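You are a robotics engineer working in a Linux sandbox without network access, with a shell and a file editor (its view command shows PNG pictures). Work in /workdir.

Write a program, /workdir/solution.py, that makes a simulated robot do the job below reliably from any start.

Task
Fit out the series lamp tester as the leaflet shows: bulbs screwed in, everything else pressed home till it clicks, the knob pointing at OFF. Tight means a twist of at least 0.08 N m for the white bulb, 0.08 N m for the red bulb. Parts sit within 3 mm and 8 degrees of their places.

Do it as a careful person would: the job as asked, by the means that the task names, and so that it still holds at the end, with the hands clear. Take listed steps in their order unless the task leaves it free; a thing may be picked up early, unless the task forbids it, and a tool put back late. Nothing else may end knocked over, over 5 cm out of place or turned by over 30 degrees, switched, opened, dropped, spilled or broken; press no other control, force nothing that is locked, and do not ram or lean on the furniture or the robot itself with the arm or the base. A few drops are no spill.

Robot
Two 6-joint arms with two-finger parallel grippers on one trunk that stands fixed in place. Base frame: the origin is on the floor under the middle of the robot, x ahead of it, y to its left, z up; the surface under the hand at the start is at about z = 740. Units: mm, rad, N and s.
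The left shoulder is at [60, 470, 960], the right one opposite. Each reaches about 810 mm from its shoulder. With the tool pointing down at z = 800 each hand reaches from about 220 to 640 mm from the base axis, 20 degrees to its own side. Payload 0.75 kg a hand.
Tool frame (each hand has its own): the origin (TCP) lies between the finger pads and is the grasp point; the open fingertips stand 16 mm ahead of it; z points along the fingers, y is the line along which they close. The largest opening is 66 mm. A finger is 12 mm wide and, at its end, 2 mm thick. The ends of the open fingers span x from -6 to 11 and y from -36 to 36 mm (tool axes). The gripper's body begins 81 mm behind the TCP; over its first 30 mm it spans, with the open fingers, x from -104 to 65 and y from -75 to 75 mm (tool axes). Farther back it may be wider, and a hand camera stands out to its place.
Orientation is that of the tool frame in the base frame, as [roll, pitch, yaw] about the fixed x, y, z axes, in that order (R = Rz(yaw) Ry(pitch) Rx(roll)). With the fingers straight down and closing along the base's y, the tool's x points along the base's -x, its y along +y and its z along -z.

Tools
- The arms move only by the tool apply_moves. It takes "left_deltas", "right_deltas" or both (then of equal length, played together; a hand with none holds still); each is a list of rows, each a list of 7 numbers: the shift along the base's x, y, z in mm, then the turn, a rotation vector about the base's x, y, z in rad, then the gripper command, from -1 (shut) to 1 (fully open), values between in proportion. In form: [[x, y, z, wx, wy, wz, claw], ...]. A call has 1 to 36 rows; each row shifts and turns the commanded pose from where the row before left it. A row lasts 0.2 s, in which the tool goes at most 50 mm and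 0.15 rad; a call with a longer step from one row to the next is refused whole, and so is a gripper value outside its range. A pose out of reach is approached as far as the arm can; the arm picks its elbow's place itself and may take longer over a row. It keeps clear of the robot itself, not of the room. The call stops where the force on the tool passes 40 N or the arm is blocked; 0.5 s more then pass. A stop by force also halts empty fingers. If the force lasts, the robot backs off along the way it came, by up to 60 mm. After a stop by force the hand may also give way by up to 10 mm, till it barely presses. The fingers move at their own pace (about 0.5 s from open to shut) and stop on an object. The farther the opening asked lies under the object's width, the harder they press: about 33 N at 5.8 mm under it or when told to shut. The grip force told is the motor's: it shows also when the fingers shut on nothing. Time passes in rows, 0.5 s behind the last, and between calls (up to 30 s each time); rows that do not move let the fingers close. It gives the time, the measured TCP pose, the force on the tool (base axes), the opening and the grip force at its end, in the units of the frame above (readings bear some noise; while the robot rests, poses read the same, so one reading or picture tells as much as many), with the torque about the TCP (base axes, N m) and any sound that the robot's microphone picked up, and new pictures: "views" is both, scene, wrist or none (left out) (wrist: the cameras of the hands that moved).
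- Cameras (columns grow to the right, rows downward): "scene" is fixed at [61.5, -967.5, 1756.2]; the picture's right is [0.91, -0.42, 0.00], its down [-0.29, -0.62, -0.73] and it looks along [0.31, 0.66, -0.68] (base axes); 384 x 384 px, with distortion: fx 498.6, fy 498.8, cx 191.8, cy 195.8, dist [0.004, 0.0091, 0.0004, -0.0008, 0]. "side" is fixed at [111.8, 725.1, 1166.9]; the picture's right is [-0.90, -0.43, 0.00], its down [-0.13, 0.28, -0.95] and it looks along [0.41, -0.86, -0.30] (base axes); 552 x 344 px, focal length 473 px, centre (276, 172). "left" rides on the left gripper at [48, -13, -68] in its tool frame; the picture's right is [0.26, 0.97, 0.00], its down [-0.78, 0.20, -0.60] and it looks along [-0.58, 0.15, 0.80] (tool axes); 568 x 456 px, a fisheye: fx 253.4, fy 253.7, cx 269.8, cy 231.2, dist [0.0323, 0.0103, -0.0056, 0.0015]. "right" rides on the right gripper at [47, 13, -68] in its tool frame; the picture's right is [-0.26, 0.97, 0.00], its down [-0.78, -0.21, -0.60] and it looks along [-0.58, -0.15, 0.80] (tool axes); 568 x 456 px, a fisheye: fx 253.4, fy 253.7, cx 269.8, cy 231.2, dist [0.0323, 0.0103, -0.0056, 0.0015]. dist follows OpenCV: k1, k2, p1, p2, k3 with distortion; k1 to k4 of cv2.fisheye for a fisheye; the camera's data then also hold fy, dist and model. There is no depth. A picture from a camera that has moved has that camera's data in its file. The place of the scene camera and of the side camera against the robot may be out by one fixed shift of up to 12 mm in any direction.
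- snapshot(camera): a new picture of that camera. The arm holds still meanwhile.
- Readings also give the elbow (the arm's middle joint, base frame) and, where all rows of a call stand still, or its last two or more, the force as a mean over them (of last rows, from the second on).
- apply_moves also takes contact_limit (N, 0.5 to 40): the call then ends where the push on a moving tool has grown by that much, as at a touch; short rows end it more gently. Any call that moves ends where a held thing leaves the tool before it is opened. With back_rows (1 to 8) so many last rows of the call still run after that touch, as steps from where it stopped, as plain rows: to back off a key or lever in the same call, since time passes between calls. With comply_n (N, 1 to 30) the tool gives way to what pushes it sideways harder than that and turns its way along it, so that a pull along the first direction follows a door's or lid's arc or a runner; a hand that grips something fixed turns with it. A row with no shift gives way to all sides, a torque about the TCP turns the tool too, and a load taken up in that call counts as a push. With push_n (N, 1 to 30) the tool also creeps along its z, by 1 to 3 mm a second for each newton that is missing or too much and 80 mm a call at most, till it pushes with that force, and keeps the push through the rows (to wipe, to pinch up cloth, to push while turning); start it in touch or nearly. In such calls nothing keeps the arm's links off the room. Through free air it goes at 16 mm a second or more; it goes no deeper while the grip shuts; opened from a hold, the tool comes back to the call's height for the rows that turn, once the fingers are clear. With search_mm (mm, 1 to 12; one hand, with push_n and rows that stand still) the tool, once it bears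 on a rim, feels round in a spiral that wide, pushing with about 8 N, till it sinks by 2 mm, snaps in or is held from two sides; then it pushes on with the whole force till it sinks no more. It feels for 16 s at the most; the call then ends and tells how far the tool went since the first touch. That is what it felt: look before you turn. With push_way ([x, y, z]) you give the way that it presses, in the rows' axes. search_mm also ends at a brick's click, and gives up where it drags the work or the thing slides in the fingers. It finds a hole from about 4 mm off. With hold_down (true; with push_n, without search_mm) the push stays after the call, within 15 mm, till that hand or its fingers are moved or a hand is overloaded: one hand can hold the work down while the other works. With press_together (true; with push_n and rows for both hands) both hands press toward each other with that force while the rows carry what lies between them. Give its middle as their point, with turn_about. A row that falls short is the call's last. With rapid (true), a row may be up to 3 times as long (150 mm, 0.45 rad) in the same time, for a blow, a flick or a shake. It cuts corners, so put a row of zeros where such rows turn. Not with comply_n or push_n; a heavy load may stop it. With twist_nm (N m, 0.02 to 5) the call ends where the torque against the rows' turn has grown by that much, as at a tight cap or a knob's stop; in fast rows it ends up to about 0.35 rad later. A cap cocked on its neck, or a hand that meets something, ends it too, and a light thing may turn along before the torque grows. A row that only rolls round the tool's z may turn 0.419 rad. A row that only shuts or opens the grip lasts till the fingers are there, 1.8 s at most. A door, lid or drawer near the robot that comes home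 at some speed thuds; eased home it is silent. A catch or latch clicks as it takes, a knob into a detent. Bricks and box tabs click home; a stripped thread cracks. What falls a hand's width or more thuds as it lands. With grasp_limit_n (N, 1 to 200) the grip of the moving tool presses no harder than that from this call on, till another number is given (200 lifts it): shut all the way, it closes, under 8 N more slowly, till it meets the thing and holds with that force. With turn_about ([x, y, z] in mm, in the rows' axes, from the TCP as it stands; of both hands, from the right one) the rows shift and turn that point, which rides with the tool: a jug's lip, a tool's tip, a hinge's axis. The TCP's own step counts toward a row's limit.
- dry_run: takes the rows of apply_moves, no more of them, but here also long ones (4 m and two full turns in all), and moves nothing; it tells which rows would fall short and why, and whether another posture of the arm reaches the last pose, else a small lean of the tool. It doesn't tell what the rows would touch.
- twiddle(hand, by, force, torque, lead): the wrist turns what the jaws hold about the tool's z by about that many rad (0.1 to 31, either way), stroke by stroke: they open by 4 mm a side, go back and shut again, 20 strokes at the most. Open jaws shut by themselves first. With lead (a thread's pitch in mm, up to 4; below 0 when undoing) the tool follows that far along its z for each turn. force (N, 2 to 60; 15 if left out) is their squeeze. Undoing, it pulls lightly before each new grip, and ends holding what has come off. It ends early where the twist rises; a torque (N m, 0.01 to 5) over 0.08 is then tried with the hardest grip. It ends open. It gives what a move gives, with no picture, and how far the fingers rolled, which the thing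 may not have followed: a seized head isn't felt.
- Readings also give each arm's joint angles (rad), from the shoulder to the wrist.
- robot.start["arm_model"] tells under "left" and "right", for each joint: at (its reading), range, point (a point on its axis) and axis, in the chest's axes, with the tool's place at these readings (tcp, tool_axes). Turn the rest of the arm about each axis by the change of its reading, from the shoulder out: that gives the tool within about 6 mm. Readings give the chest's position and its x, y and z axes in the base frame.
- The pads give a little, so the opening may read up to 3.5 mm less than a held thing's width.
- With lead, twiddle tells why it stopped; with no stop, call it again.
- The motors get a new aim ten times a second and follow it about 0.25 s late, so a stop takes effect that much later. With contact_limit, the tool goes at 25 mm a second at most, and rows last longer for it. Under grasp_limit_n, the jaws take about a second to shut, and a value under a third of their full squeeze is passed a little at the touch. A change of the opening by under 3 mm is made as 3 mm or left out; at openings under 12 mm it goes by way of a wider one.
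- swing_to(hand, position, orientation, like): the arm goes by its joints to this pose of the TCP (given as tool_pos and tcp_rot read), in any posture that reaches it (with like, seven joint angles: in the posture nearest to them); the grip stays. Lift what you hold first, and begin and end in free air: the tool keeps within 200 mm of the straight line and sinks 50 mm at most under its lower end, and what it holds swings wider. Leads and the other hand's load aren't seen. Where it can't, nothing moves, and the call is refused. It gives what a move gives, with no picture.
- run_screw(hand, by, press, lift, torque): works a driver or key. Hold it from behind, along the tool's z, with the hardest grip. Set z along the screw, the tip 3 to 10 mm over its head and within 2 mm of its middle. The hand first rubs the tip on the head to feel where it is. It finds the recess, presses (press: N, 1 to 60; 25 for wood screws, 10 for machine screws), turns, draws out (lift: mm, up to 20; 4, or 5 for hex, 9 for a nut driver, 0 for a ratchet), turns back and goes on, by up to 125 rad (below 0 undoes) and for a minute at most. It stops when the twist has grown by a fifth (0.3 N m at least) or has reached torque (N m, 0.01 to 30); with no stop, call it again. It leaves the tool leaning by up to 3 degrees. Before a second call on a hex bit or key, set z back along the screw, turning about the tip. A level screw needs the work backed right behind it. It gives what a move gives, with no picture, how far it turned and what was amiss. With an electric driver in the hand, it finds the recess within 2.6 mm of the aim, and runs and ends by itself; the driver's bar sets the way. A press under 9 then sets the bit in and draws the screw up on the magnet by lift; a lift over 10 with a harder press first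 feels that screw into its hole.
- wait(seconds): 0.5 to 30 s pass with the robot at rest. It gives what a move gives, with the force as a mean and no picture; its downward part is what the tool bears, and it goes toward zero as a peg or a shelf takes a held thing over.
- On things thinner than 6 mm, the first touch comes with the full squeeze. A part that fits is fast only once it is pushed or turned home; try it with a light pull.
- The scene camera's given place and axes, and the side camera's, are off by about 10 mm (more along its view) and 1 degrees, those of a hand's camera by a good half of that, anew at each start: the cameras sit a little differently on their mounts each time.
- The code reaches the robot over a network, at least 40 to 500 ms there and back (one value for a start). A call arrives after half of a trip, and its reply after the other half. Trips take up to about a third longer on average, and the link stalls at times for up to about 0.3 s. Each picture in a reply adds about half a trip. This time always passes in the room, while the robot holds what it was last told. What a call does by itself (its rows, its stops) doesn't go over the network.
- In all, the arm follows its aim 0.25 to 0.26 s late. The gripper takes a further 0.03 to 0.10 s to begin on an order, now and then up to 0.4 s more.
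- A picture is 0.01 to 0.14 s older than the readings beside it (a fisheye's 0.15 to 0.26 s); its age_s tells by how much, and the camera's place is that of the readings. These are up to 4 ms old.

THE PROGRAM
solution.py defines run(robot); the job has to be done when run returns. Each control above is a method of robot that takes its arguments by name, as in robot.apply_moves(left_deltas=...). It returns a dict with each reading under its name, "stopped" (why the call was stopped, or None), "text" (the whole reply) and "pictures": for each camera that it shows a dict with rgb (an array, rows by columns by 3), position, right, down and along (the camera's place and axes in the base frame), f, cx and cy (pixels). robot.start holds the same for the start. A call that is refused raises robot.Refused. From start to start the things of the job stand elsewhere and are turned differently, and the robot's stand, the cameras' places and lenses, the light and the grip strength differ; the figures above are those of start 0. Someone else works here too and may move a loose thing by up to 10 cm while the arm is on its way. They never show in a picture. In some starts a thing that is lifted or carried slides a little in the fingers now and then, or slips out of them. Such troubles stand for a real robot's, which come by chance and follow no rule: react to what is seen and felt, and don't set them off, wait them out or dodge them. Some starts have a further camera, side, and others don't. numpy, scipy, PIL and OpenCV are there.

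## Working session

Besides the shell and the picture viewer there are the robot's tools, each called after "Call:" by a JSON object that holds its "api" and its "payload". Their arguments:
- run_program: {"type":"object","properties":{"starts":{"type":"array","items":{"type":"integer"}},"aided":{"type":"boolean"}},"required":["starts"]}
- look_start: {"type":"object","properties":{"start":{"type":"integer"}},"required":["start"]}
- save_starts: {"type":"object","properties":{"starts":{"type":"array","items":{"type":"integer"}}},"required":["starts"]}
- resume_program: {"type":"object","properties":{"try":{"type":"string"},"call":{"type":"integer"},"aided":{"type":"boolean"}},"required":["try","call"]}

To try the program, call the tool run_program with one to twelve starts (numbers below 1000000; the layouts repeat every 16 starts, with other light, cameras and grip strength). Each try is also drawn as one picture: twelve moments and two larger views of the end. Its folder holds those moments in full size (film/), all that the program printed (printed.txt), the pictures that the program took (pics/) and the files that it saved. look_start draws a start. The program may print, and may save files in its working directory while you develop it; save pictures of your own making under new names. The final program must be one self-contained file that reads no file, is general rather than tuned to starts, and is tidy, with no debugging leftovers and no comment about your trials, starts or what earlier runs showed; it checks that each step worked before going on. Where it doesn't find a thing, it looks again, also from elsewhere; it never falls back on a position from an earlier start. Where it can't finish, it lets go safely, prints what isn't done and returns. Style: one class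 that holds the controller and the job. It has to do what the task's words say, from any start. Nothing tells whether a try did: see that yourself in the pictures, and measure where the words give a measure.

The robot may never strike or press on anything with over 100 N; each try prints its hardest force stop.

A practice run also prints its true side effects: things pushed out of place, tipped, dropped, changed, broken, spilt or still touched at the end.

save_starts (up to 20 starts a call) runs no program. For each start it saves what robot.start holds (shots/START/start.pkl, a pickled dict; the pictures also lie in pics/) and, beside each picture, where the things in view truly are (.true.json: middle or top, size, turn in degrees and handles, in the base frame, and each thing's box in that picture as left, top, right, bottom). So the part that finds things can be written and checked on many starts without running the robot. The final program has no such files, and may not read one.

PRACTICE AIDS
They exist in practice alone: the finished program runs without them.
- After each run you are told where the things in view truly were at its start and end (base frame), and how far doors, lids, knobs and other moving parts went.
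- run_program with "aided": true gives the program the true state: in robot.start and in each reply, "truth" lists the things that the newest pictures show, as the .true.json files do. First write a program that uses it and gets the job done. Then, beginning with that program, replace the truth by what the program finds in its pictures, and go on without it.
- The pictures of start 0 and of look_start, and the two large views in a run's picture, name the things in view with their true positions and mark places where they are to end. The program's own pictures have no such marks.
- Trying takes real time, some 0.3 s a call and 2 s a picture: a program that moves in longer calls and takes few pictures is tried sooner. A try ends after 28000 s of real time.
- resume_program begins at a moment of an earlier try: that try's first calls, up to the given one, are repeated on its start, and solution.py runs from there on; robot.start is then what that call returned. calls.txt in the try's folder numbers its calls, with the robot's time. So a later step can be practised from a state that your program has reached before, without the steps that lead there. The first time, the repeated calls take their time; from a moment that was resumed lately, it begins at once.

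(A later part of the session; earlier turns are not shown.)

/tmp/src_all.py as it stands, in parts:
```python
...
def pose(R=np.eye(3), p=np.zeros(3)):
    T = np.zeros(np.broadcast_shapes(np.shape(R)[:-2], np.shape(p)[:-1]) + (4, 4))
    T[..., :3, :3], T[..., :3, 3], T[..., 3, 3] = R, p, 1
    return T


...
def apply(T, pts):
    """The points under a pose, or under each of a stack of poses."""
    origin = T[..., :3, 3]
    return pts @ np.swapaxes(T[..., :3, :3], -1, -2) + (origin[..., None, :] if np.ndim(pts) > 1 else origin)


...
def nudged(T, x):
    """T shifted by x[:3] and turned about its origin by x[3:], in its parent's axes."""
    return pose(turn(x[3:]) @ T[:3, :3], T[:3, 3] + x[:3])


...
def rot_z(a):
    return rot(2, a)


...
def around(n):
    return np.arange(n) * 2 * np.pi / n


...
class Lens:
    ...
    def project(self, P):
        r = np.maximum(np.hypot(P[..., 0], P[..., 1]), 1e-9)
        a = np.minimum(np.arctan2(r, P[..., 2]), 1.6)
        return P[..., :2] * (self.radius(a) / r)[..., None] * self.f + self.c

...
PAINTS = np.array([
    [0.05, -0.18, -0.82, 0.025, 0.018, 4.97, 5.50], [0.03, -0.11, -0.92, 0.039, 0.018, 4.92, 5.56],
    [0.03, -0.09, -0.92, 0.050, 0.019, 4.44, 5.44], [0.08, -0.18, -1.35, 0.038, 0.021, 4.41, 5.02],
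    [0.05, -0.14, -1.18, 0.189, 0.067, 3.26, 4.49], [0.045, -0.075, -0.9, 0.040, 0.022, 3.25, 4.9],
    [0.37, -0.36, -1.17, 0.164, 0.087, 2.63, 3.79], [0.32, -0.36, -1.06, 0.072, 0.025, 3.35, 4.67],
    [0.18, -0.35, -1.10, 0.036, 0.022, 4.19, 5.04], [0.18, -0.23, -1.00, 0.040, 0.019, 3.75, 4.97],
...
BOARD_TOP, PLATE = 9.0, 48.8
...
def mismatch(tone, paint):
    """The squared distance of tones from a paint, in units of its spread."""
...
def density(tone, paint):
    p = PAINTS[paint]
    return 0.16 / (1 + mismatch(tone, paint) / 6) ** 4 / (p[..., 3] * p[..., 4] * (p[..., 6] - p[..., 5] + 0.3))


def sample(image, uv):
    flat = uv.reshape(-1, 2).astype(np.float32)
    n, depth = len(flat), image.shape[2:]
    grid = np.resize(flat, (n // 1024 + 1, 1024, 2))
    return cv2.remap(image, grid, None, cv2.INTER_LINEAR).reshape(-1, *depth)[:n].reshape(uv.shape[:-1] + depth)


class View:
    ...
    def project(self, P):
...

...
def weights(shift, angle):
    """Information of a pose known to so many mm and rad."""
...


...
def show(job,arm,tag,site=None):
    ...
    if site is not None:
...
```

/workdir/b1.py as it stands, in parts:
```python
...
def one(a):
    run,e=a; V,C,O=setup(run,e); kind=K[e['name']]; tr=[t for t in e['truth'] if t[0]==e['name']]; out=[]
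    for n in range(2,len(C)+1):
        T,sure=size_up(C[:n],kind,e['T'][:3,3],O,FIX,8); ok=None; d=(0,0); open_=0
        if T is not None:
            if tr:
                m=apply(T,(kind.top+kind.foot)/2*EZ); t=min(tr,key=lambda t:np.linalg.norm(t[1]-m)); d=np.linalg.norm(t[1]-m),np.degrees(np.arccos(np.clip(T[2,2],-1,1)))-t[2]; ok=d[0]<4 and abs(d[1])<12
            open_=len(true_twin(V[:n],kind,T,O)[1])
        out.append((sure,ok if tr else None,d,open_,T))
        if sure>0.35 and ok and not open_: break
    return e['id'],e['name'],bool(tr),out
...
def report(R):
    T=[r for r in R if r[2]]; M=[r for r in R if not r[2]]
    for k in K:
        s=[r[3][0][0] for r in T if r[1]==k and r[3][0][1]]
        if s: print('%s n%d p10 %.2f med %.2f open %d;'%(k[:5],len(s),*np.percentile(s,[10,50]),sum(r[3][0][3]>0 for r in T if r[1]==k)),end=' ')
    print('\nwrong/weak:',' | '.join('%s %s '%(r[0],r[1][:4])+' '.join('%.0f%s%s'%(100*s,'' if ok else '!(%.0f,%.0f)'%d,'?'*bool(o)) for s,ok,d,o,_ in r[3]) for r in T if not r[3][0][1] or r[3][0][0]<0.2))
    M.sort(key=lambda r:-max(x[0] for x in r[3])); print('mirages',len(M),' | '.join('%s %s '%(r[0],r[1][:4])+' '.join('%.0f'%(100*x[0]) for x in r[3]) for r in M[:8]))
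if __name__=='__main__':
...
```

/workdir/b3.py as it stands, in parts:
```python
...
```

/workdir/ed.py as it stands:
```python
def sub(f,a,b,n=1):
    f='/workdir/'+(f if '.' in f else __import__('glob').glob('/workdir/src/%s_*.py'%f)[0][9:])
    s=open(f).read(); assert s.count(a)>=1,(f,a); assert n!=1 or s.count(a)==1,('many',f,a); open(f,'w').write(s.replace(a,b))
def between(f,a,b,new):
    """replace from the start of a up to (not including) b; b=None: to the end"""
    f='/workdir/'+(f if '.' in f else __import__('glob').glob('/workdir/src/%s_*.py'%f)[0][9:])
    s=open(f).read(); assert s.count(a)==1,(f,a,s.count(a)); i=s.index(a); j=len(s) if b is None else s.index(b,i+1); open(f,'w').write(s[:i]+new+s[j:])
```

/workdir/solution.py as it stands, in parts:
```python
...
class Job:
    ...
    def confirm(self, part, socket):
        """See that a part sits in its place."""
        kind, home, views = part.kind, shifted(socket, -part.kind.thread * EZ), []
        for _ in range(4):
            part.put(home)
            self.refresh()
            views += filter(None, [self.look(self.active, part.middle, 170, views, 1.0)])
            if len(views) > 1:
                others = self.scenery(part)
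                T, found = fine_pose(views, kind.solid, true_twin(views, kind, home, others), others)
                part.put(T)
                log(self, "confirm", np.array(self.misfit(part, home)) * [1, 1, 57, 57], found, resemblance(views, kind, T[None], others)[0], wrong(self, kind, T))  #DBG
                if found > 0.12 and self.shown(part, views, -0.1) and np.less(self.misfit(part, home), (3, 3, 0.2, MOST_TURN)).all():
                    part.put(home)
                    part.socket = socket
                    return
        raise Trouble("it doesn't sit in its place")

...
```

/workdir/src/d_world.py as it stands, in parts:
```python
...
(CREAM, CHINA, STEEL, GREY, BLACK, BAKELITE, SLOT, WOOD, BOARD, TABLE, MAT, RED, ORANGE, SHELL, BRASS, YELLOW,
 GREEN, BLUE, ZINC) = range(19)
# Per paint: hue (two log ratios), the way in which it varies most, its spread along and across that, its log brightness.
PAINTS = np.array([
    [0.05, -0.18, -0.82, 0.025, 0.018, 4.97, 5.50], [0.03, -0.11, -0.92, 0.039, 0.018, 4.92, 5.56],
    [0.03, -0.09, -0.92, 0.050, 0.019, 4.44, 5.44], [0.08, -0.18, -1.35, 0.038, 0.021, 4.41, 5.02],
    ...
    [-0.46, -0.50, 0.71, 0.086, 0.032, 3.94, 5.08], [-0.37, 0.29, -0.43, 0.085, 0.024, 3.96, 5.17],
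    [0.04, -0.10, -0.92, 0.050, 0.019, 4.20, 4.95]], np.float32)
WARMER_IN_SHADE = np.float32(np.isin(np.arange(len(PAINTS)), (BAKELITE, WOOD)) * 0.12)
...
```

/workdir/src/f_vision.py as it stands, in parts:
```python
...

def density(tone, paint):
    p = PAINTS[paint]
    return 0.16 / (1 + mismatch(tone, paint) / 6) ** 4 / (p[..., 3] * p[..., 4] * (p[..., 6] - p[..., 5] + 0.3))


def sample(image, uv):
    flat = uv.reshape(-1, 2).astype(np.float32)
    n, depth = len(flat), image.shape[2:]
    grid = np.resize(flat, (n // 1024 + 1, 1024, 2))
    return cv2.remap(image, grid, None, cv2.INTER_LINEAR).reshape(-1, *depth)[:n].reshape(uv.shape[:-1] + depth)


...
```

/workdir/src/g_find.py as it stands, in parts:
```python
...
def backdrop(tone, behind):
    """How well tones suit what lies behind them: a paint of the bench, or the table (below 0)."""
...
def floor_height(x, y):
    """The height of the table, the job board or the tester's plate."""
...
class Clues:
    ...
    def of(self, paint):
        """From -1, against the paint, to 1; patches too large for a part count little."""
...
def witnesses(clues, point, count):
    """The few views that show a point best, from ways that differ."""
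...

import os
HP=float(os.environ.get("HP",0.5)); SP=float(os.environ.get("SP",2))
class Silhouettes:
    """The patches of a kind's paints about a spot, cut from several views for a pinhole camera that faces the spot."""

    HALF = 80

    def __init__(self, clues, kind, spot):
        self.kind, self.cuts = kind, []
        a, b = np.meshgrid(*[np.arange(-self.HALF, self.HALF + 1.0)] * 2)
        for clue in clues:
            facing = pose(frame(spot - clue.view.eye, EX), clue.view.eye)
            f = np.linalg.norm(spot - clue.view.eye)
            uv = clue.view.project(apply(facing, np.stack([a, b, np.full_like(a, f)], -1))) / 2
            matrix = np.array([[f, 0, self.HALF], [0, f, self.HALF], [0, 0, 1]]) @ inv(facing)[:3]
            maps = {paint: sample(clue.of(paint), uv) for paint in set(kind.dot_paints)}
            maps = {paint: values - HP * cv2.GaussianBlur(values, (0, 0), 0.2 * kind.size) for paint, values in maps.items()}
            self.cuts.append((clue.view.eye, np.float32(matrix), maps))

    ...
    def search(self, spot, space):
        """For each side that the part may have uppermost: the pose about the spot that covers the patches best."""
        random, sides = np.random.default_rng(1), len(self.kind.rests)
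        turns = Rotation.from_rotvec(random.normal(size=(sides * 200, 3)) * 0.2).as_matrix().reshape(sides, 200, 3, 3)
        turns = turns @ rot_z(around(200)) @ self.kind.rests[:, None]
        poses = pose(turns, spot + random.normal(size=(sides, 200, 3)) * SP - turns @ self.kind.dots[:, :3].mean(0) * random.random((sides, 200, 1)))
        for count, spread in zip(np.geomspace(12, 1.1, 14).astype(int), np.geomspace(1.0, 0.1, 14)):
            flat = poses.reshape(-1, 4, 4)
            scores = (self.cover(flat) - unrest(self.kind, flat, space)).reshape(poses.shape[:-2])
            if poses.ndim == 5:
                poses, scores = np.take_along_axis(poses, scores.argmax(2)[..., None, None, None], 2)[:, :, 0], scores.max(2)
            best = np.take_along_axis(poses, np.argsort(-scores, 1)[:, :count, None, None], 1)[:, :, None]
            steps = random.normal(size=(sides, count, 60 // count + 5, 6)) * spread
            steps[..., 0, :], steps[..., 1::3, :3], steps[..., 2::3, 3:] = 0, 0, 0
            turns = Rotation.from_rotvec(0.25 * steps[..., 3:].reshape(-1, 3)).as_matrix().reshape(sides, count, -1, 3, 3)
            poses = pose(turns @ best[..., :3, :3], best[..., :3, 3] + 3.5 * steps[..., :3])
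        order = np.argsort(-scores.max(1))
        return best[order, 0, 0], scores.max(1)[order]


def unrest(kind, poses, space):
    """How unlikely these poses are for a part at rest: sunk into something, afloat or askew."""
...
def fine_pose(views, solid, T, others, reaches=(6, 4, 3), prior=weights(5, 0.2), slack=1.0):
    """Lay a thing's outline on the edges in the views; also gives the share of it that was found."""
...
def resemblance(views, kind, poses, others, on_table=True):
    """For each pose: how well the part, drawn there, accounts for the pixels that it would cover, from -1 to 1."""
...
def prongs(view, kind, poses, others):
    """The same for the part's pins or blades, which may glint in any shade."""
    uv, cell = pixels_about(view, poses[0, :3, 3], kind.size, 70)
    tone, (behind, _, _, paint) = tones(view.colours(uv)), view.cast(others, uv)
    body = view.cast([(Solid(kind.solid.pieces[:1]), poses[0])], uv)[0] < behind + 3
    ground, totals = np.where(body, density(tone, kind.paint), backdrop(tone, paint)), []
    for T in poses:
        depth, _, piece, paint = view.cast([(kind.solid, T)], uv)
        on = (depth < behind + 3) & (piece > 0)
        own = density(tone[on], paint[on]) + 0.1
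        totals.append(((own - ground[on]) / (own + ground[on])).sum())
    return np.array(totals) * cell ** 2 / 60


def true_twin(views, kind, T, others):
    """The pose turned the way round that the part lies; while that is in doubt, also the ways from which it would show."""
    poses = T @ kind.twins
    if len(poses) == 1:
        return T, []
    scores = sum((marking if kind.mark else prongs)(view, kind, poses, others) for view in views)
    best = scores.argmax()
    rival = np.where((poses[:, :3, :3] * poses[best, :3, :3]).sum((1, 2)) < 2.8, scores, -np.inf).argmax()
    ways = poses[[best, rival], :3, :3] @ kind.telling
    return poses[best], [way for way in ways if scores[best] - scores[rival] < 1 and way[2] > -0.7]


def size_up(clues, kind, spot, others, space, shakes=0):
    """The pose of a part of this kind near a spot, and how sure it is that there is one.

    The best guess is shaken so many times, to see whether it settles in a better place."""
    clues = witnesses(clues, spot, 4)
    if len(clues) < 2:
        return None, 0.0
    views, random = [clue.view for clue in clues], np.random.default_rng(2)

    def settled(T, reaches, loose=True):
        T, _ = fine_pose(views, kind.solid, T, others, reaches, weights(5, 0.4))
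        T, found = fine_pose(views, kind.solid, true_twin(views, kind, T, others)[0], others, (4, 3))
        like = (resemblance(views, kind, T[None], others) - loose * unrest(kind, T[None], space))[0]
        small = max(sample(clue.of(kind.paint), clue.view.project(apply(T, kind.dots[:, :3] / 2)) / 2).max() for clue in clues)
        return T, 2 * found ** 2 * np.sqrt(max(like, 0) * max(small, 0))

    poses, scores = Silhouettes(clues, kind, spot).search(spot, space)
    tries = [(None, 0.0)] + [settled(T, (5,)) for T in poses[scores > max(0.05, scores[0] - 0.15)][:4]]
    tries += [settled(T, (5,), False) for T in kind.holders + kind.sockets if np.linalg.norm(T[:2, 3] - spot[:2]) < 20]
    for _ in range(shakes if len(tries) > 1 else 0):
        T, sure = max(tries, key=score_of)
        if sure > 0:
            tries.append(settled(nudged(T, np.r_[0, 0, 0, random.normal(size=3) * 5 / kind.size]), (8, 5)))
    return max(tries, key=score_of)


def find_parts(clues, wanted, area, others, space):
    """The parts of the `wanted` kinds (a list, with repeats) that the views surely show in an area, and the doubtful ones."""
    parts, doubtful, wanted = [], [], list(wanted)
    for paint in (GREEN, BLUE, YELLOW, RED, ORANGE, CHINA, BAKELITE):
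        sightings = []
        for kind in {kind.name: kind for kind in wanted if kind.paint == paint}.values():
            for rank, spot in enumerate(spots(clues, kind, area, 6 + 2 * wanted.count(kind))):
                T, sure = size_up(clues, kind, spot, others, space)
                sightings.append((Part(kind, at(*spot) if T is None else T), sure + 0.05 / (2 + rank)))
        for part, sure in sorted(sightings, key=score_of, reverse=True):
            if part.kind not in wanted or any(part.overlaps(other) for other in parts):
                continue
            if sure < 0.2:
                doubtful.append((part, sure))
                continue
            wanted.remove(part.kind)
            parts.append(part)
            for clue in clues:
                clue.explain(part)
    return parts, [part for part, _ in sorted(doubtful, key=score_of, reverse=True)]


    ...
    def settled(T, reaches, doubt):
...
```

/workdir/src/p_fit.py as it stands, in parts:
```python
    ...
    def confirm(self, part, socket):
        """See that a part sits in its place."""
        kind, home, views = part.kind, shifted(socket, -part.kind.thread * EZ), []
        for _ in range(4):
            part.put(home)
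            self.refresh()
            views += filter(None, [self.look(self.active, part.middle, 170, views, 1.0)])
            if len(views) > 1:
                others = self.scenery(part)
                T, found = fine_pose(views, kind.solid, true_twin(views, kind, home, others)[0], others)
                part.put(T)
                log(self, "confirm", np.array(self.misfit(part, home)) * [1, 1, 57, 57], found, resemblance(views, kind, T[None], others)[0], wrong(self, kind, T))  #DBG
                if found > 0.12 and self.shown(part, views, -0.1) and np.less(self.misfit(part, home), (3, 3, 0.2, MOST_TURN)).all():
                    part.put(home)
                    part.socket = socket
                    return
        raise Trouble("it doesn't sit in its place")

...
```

```bash
cd /workdir; cat u1.py; python3 - <<'EOF'
from ed import *
sub('g','''            tries.append(settled(nudged(T, np.r_[0, 0, 0, random.normal(size=3) * 5 / kind.size]), (8, 5)))''',
'''            tries.append(settled(nudged(T @ random.choice(kind.twins), np.r_[0, 0, 0, random.normal(size=3) * 5 / kind.size]), (8, 5)))''')
EOF
TRUE=1 HP=0.75 python3 b1.py z | cut -c1-1500
```

```text
from dev import *
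SURV=['021_start%d'%i for i in range(8)]+['022_start%d'%i for i in range(8,16)]
def truth(run):
    tr=pickle.load(open(f'runs/{run}/truth.pkl','rb')); c=np.array([t for t in tr if t['name']=='series lamp tester'][0]['centre']); c[2]=740
    return [(kindof(t['name']),np.array(t['centre'])-c,t) for t in tr if kindof(t['name'])]
K=kinds()
def kindof(n):
    for k in K:
        if all(w in n for w in k.split()) and 'coil' not in n: return k
def mid(kind,T): return apply(T,np.array([0,0,(kind.foot+kind.top)/2]))
def state(run,n=None):
    n=n or min(int(f.split('_')[-1][:-4]) for f in glob.glob(f'runs/{run}/state_*.pkl'))
    with gzip.open(f'runs/{run}/state_{n}.pkl','rb') as f: return _U(f).load()
from dev import _U
def judge(run,parts):
    tr=truth(run); o=[]; used=set()
    for k,c,t in tr:
        m=[(np.linalg.norm(mid(p.kind,p.pose)-c),i) for i,p in enumerate(parts) if p.kind.name==k]
        d,i=min(m) if m else (999,-1)
        if d>15: o.append('MISS %s %s/%d'%(k,c,t['tilt'])); continue
        used.add(i); e=np.degrees(np.arccos(parts[i].pose[2,2]))-t['tilt']
        if d>5 or abs(e)>20: o.append('%s off %.0f,%.0f/%d'%(k,d,e,t['tilt']))
    o+=['FALSE %s %s'%(p.kind.name,p.middle.round()) for i,p in enumerate(parts) if i not in used]
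    return '; '.join(o)
if __name__=='__main__':
    for run in SURV: print(run[4:],judge(run,state(run).parts))
lens n16 p10 0.48 med 0.81 open 3; knob n14 p10 0.37 med 0.52 open 1; link n51 p10 0.44 med 0.53 open 2; fuse n47 p10 0.32 med 0.69 open 1; green n17 p10 0.24 med 0.43 open 6; blue  n12 p10 0.50 med 0.61 open 4; yello n15 p10 0.26 med 0.70 open 3; red b n15 p10 0.27 med 0.44 open 0; white n41 p10 0.41 med 0.46 open 0; 
wrong/weak: 33#408 fuse 0!(0,0) 0!(0,0) 0!(0,0) | 33#511 fuse 16!(7,-154)? | 37#76 knob 13!(6,-20) 20 | 37#152 knob 18!(1,65)? 24 | 37#416 fuse 0!(0,0) 17 27 | 39#575 red  21!(7,8) 25 | 34#75 whit 3!(47,-59) 10!(22,-10) 8!(22,17) | 34#336 link 0!(0,0) 0!(0,0) 0!(0,0) | 34#1516 whit 2!(48,17) 1!(47,29) 2!(46,94) | 35#78 lens 23!(1,-30)? 45 | 35#132 lens 28!(1,-19) 38!(1,-84) | 38#492 yell 33!(5,-1)? | 41#275 fuse 98!(9,-89) | 41#342 fuse 0!(0,0) 14 22 | 42#190 link 7!(14,72)? 62 | 42#629 yell 14 16 | 42#816 whit 2!(21,-47) 45 | 43#499 fuse 9 8 8 | 43#629 fuse 0!(0,0) 0!(0,0) 0!(0,0)
mirages 2 34#360 whit 0 0 0 | 34#368 whit 0 0 0
```

```bash
cd /workdir; python3 b3.py 33#408 37#416 43#499 43#629 34#336 | cut -c1-330
```

```text
33#408 2 [  53.32 -114.94   79.46] [('fuse', array([ 54., -74.,  66.]), 180)] [-0.03 -0.04 -0.09 -0.22] [(array([  44., -104.,   75.]), array([ 0.,  0., -1.])), (array([  56., -101.,   78.]), array([-1. , -0.3, -0. ])), (array([  46., -108.,   78.]), array([0.1, 0.1, 1. ])), (array([  61., -109.,   78.]), array([ 0.9, -0.5, -0.2
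37#416 2 [-109.59 -332.59   20.26] [('fuse', array([-115., -334.,   20.]), 90)] [ 0.11  0.03  0.   -0.09] [(array([-112., -332.,   23.]), array([1. , 0.2, 0. ])), (array([-110., -333.,   23.]), array([-0.5, -0.1, -0.9])), (array([-112., -333.,   21.]), array([0.4, 0.2, 0.9])), (array([-108., -345.,   27.]), array([ 0.4,  0.9, -0
43#499 2 [  49.9  -117.97   75.33] [('fuse', array([  50., -112.,   76.]), 90)] [ 0.01 -0.07 -0.08 -0.09] [(array([  49., -119.,   78.]), array([-0.1, -1. ,  0. ])), (array([  56., -126.,   76.]), array([-0.7,  0.7, -0.1])), (array([  52., -120.,   79.]), array([-0.1,  0.4,  0.9])), (array([  50., -119.,   77.]), array([-0., -0.
43#629 2 [  48.89 -118.43   75.78] [('fuse', array([  50., -112.,   76.]), 90)] [ 0.02 -0.06 -0.08 -0.12] [(array([  49., -119.,   77.]), array([-0., -1.,  0.])), (array([  52., -135.,   91.]), array([0. , 0.1, 1. ])), (array([  56., -127.,   75.]), array([-0.7,  0.7, -0. ])), (array([  51., -114.,   80.]), array([ 0.1,  0. , -1
34#336 2 [-87.43 -45.65  71.75] [('link', array([-47., -36.,  70.]), 0)] [-0.07 -0.14 -0.19 -0.29] [(array([-103.,  -56.,   76.]), array([-0.1,  0.1,  1. ])), (array([-105.,  -65.,   71.]), array([-0.7, -0.7,  0. ])), (array([-88., -52.,  76.]), array([-0.1,  0. ,  1. ])), (array([-97., -60.,  76.]), array([ 0.1, -0. , -1. ]))] 
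```

View /workdir/v/a.png

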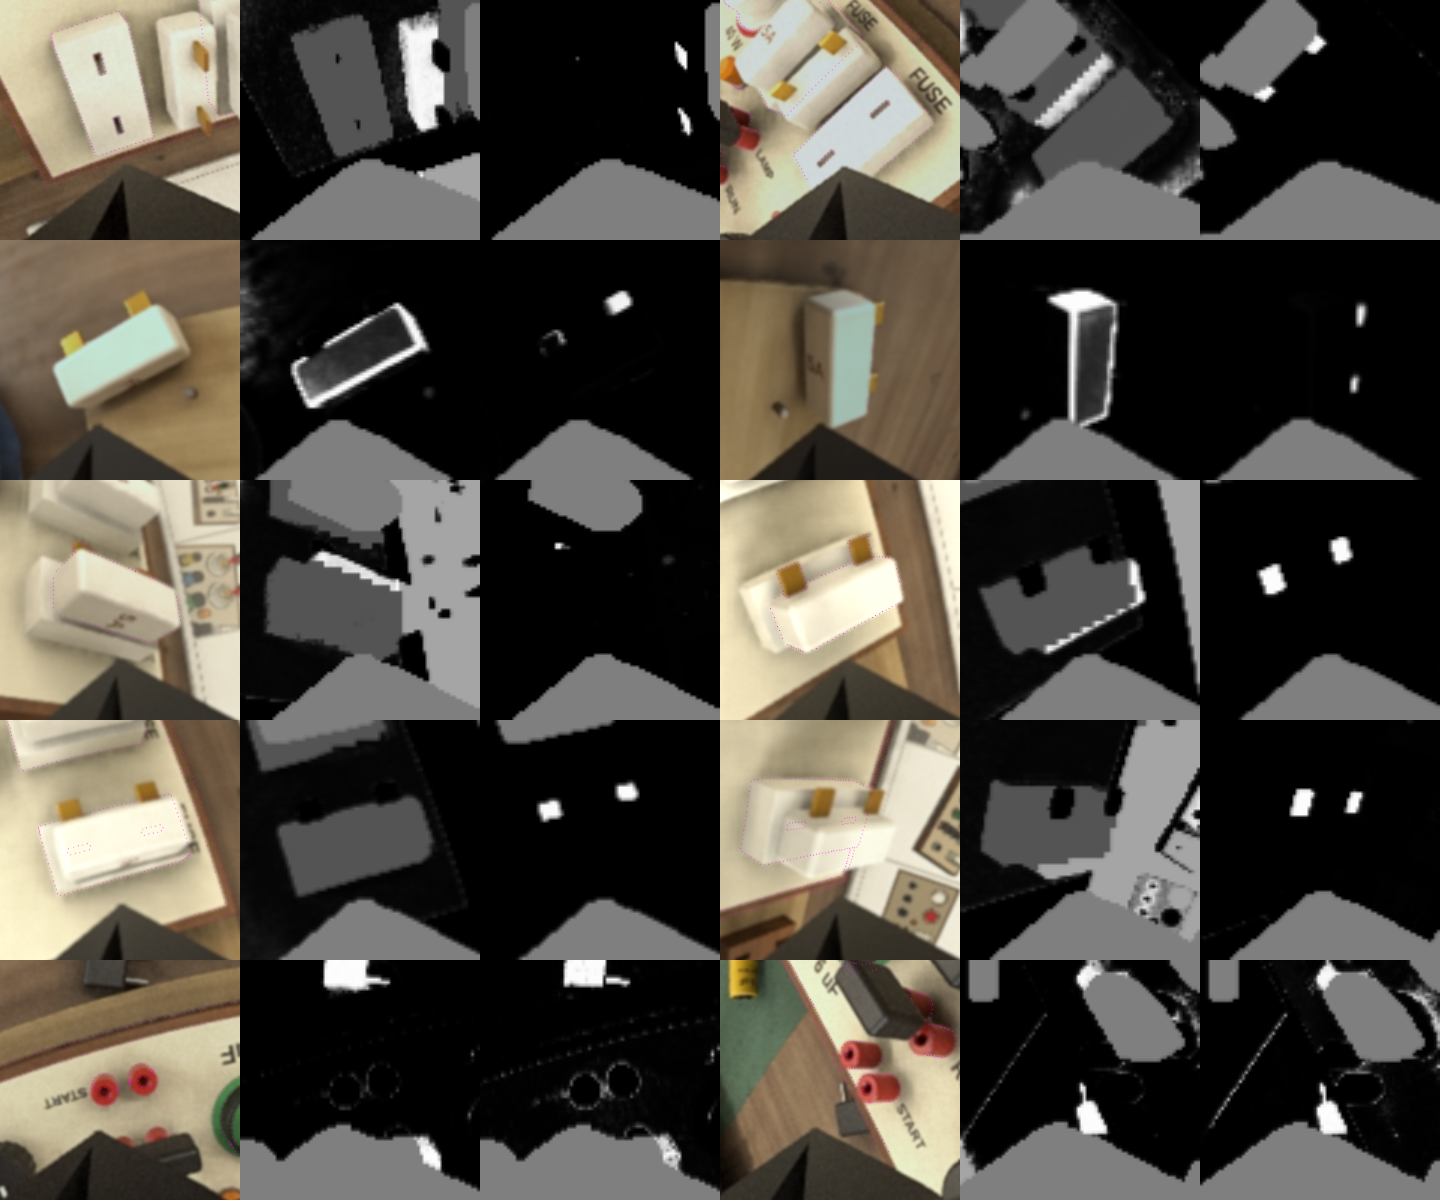

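```bash
cd /workdir; python3 - <<'EOF'
from ed import *
sub('g','import os\nHP=float(os.environ.get("HP",0.5)); SP=float(os.environ.get("SP",2))\n','')
sub('g','values - HP *','values - 0.75 *')
sub('g','* SP -','* 2 -')
sub('g','''    """The patches of a kind's paints about a spot, cut from several views for a pinhole camera that faces the spot."""''','''    """The patches of a kind's paints about a spot, their rims stressed, cut from several views for a pinhole camera that faces the spot."""''')
sub('d','BLUE, ZINC) = range(19)','BLUE, ZINC, SHEEN) = range(20)')
sub('d','4.20, 4.95]], np.float32)','4.20, 4.95], [0.0, -0.11, 0.0, 0.150, 0.120, 5.15, 5.60]], np.float32)')
sub('d','0.039, 0.018, 4.92, 5.56]','0.039, 0.018, 4.85, 5.56]')
between('f','def density(','def sample(','''def density(tone, paint):
    """How likely tones are for a paint; china may also mirror a coloured light."""
    def matt(paint):
        p = PAINTS[paint]
        return 0.16 / (1 + mismatch(tone, paint) / 6) ** 4 / (p[..., 3] * p[..., 4] * (p[..., 6] - p[..., 5] + 0.3))

    return matt(paint) + (0.15 * (paint == CHINA) * matt(SHEEN) if np.any(paint == CHINA) else 0)


''')
sub('g','''    ground, totals = np.where(body, density(tone, kind.paint), backdrop(tone, paint)), []''','''    ground, totals = density(tone, kind.paint) + ~body * backdrop(tone, paint), []''')
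between('g','def true_twin(','def find_parts(','''def twin_scores(views, kind, T, others):
    """For each twin of a pose: how plainly the views show the part lying that way round."""
    return sum((marking if kind.mark else prongs)(view, kind, T @ kind.twins, others) for view in views)


def true_twin(views, kind, T, others):
    """The pose turned the way round that the part lies."""
    if len(kind.twins) == 1:
        return T
    scores = twin_scores(views, kind, T, others)
    return T @ kind.twins[scores.argmax()] if scores.max() > scores[0] + 0.3 else T


def telling_ways(views, kind, T, others):
    """While the views leave in doubt which way round a part lies: the ways from which that would show."""
    if len(kind.twins) == 1:
        return []
    scores = twin_scores(views, kind, T, others)
    rival = np.where(np.trace(kind.twins, axis1=1, axis2=2) < 3.8, scores, -np.inf).argmax()
    ways = (T @ kind.twins[[0, rival]])[:, :3, :3] @ kind.telling
    return [way for way in ways if scores[0] - scores[rival] < 1 and way[2] > -0.7]


def size_up(clues, kind, spot, others, space, guesses=(), shakes=0):
    """The pose of a part of this kind near a spot, and how sure it is that there is one.

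    The best poses are shaken up to so many times, to see whether they settle in a better place."""
    clues = witnesses(clues, spot, 4)
    if len(clues) < 2:
        return None, 0.0
    views, random = [clue.view for clue in clues], np.random.default_rng(2)

    def settled(T, reaches, loose=True):
        T, _ = fine_pose(views, kind.solid, T, others, reaches, weights(5, 0.4))
        T, found = fine_pose(views, kind.solid, true_twin(views, kind, T, others), others, (4, 3))
        like = (resemblance(views, kind, T[None], others) - loose * unrest(kind, T[None], space))[0]
        small = max(sample(clue.of(kind.paint), clue.view.project(apply(T, kind.dots[:, :3] / 2)) / 2).max() for clue in clues)
        return T, 2 * found ** 2 * np.sqrt(max(like, 0) * max(small, floor_height(*T[:2, 3]) == PLATE))

    poses, scores = Silhouettes(clues, kind, spot).search(spot, space)
    tries = [settled(T, (5,)) for T in [*poses[scores > max(0.05, scores[0] - 0.15)][:4], *guesses]]
    tries += [settled(T, (5,), False) for T in kind.holders + kind.sockets if np.linalg.norm(T[:2, 3] - spot[:2]) < 20]
    if not tries:
        return None, 0.0
    for k in range(shakes):
        tries.sort(key=score_of, reverse=True)
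        if not 0 < tries[0][1] < 0.7:
            break
        T = tries[k % 3 % len(tries)][0] @ random.choice(kind.twins)
        tries.append(settled(nudged(T, np.r_[0, 0, 0, random.normal(size=3) * 5 / kind.size]), (8, 5)))
    T, sure = max(tries, key=score_of)
    return true_twin(views, kind, T, others), sure


''')
sub('p','true_twin(views, kind, home, others)[0], others)','true_twin(views, kind, home, others), others)')
sub('b1.py',"O,FIX,8)","O,FIX,[e['T']],14)")
sub('b1.py',"len(true_twin(V[:n],kind,T,O)[1])","len(telling_ways(V[:n],kind,T,O)); d=(*d,twin_scores(V[:n],kind,T,O)[0] if len(kind.twins)>1 else 0)")
sub('b1.py',"'!(%.0f,%.0f)'%d","'!(%.0f,%.0f)'%d[:2]")
sub('b1.py',"' '.join('%.0f'%(100*x[0]) for x in r[3]) for r in M[:8]","' '.join('%.0f(%.1f)'%(100*x[0],x[2][-1]) for x in r[3]) for r in M[:10]")
sub('b3.py',"O,FIX,8)","O,FIX,[e['T']],14)")
EOF
time python3 b1.py z | cut -c1-1500
```

```text
lens n16 p10 0.48 med 0.80 open 3; knob n15 p10 0.35 med 0.52 open 0; link n51 p10 0.44 med 0.53 open 5; fuse n52 p10 0.31 med 0.69 open 0; green n17 p10 0.25 med 0.44 open 6; blue  n12 p10 0.51 med 0.61 open 4; yello n16 p10 0.28 med 0.71 open 2; red b n15 p10 0.27 med 0.44 open 0; white n40 p10 0.40 med 0.46 open 0; 
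wrong/weak: 33#408 fuse 0!(40,-176) 0!(41,-177) 0!(41,-177) | 37#76 knob 18!(6,-15) 21 | 37#416 fuse 13 36 | 39#575 red  21!(7,12) 25 | 34#75 whit 1!(40,-73) 2!(54,-58) 10!(18,3) | 34#336 link 0!(40,171)? 0!(41,8)? 0!(40,12)? | 34#1516 whit 2!(48,17) 1!(29,9) 2!(46,94) | 34#1864 whit 20!(21,-23) 45 | 35#78 lens 24!(1,-97) 45 | 35#132 lens 28!(1,-19)? 38!(1,-84) | 42#190 link 8!(4,-55) 62 | 42#629 yell 14 16 | 42#816 whit 2!(22,-49) 3!(21,-61) 2!(20,-60)
mirages 72 43#78 lens 65(0.0) | 33#460 fuse 29(0.0) 10(0.0) 5(-0.4) | 43#607 fuse 21(-0.1) 14(-0.1) 12(-0.8) | 33#422 fuse 18(-0.0) 9(-0.3) 10(-0.5) | 43#521 fuse 17(0.0) 15(0.0) 15(0.0) | 43#599 fuse 16(0.0) 15(0.0) 17(0.0) | 33#430 fuse 16(-0.1) 12(-0.6) 10(-0.7) | 33#444 fuse 15(-0.2) 9(-1.2) 9(-1.4) | 43#593 fuse 14(-0.6) 11(-0.6) | 43#538 fuse 12(-0.2) 7(0.0) 11(-0.1)
real	4m18.743s
user	8m21.831s
sys	0m1.292s
```

```bash
cd /workdir; python3 b3.py 35#132 42#816 34#75 42#629 37#76 | cut -c1-330
```

```text
35#132 2 [-190.41 -170.47    7.85] [('lens', array([-191., -172.,    9.]), 90)] [0.32 0.3  0.26] [(array([-191., -172.,    7.]), array([0.1, 0.1, 1. ])), (array([-191., -172.,    7.]), array([ 0.2, -1. , -0. ])), (array([-191., -172.,    8.]), array([-0. , -0.1, -1. ]))] 0.28188055596324796
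42#816 2 [176.89 199.1   47.75] [('white bulb', array([180., 205.,  20.]), 78)] [0.17 0.14 0.07] [(array([178., 194.,  47.]), array([0.4, 0. , 0.9])), (array([178., 194.,  23.]), array([-0.1,  0.3, -1. ])), (array([175., 213.,  47.]), array([-0.6,  0.8,  0. ]))] 0.019592627573750698
34#75 2 [188.8  190.32  21.92] [('white bulb', array([171., 219.,  19.]), 78)] [0.15 0.13 0.1 ] [(array([194., 188.,  24.]), array([ 0.9, -0.5,  0. ])), (array([196., 186.,  21.]), array([ 0.1, -0. , -1. ])), (array([191., 191.,  48.]), array([ 0.1, -0.1,  1. ]))] 0.013927084888644529
42#629 2 [-42.22 239.29  21.07] [('yellow capacitor', array([-42., 239.,  21.]), 90)] [0.48 0.2  0.19] [(array([-43., 239.,  21.]), array([-0.4,  0.9, -0. ])), (array([-42., 238.,  24.]), array([0.1, 0.3, 0.9])), (array([-39., 230.,  23.]), array([-0.1, -0.3, -1. ]))] 0.13503918135657797
37#76 2 [ -61.25 -373.46    8.79] [('knob', array([ -60., -371.,   14.]), 23)] [0.36 0.29 0.28] [(array([ -61., -377.,   11.]), array([-0. , -0.1,  1. ])), (array([ -60., -375.,   15.]), array([0.6, 0.7, 0.2])), (array([ -61., -378.,   11.]), array([ 0.1,  0.1, -1. ]))] 0.1801815573841363
```

View /workdir/v/a.png

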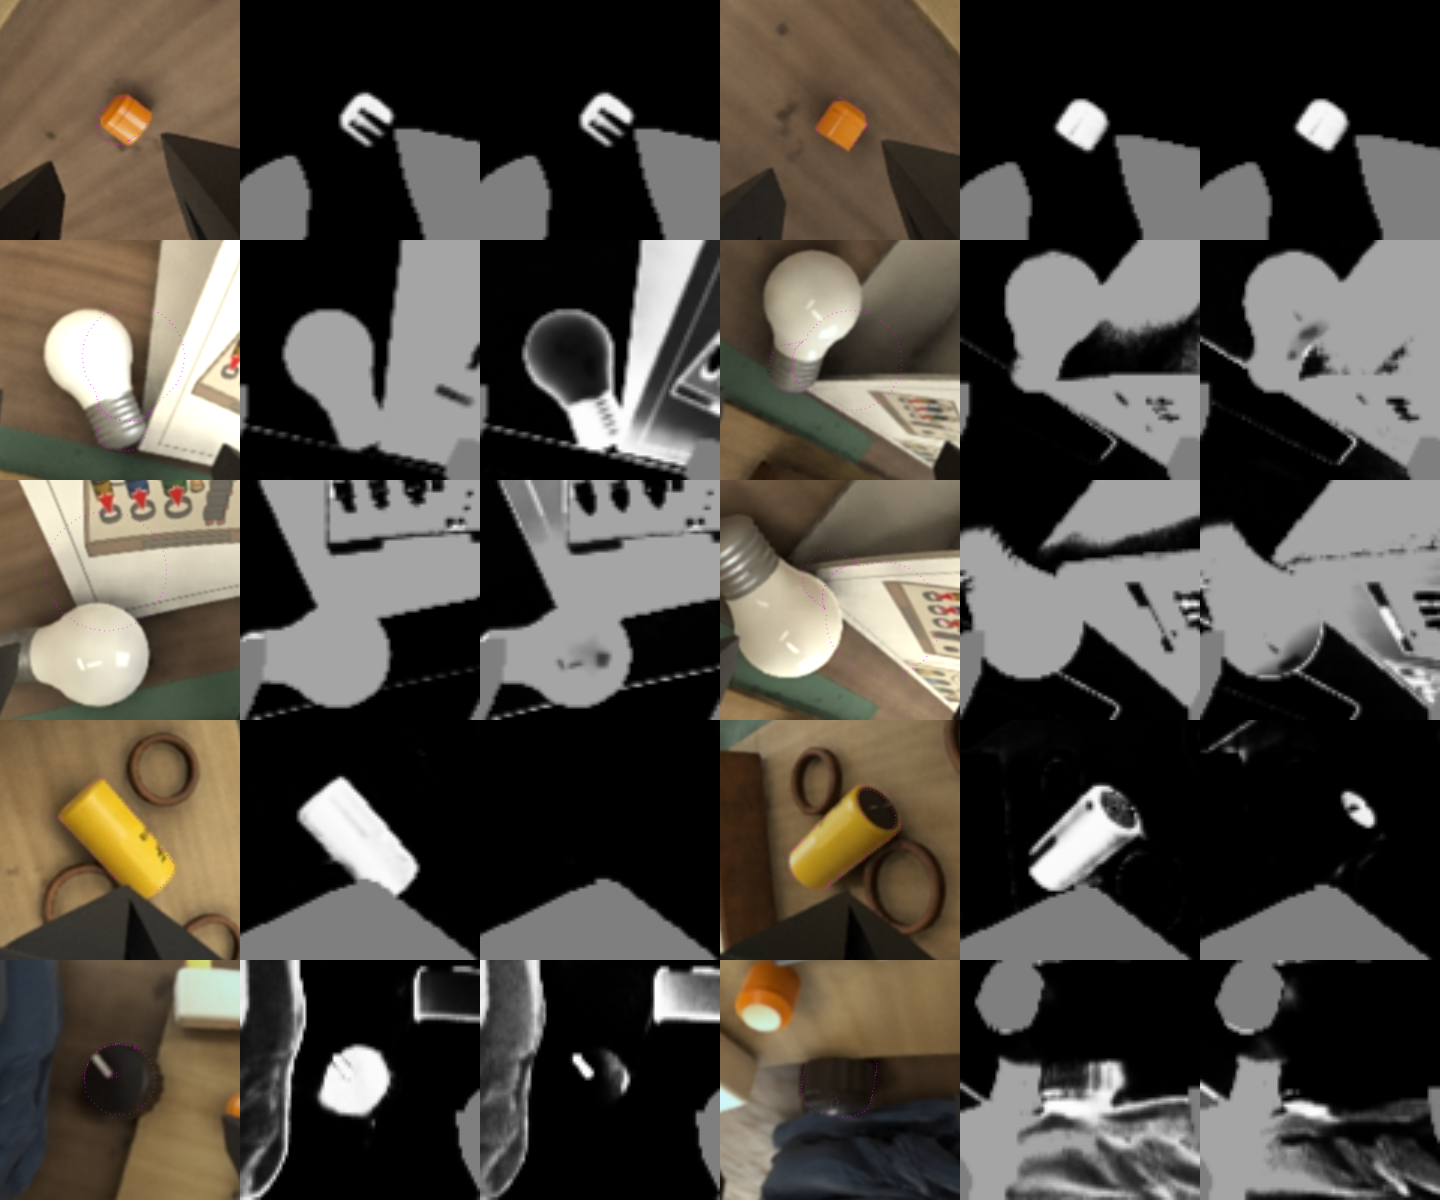

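```bash
cd /workdir; python3 - <<'EOF'
from ed import *
between('g','''        turns = Rotation.from_rotvec(random.normal(size=(sides * 200''','''        for count, spread in''','''        turns = Rotation.from_rotvec(random.normal(size=(sides * 400, 3)) * 0.2).as_matrix().reshape(sides, 400, 3, 3)
        turns = turns @ rot_z(around(400)) @ self.kind.rests[:, None]
        strays = random.normal(size=(sides, 400, 3)) * (2 + 0.3 * self.kind.size * random.random((sides, 400, 1)) ** 2)
        poses = pose(turns, spot + strays - turns @ self.kind.dots[:, :3].mean(0) * random.random((sides, 400, 1)))
''')
sub('g','''        T = tries[k % 3 % len(tries)][0] @ random.choice(kind.twins)
        tries.append(settled(nudged(T, np.r_[0, 0, 0, random.normal(size=3) * 5 / kind.size]), (8, 5)))
''','''        T = tries[k % 4 // 2 % len(tries)][0] @ random.choice(kind.twins)
        T = nudged(T, np.r_[0, 0, 0, random.normal(size=3) * 5 / kind.size])
        tries.append(settled(pose(rot_z(1.2 * k) @ kind.rests[0], tries[0][0][:3, 3]) if k % 2 else T, (8, 5)))
''')
sub('b1.py',"[e['T']],14)","[e['T']]+[x[4] for x in out[-1:] if x[4] is not None],16)")
EOF
TRUE=1 python3 b1.py z | cut -c1-1500; ls u*.py | tr '\n' ' '; grep -l find_parts *.py
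```

```text
lens n16 p10 0.47 med 0.75 open 5; knob n15 p10 0.36 med 0.51 open 0; link n52 p10 0.44 med 0.53 open 5; fuse n52 p10 0.31 med 0.69 open 0; green n17 p10 0.25 med 0.44 open 6; blue  n12 p10 0.51 med 0.61 open 4; yello n16 p10 0.27 med 0.71 open 2; red b n16 p10 0.27 med 0.43 open 0; white n43 p10 0.40 med 0.46 open 0; 
wrong/weak: 33#408 fuse 0!(40,-176) 0!(41,-177) 0!(41,-177) | 37#76 knob 15!(7,-17) 20 | 37#416 fuse 13 35 | 34#336 link 0!(14,174)? 0!(41,8)? 0!(40,12)? | 34#1516 whit 2!(26,-68) 38 | 35#78 lens 24!(1,-44)? 27!(2,-76)? | 35#93 lens 51!(2,-82)? | 42#629 yell 14 16
mirages 2 34#360 whit 0(0.0) 0(0.0) 0(0.0) | 34#368 whit 0(0.0) 0(0.0) 0(0.0)
u1.py u2.py u3.py u4.py u5.py u6.py u7.py u8.py u9.py solution.py
u8.py
```

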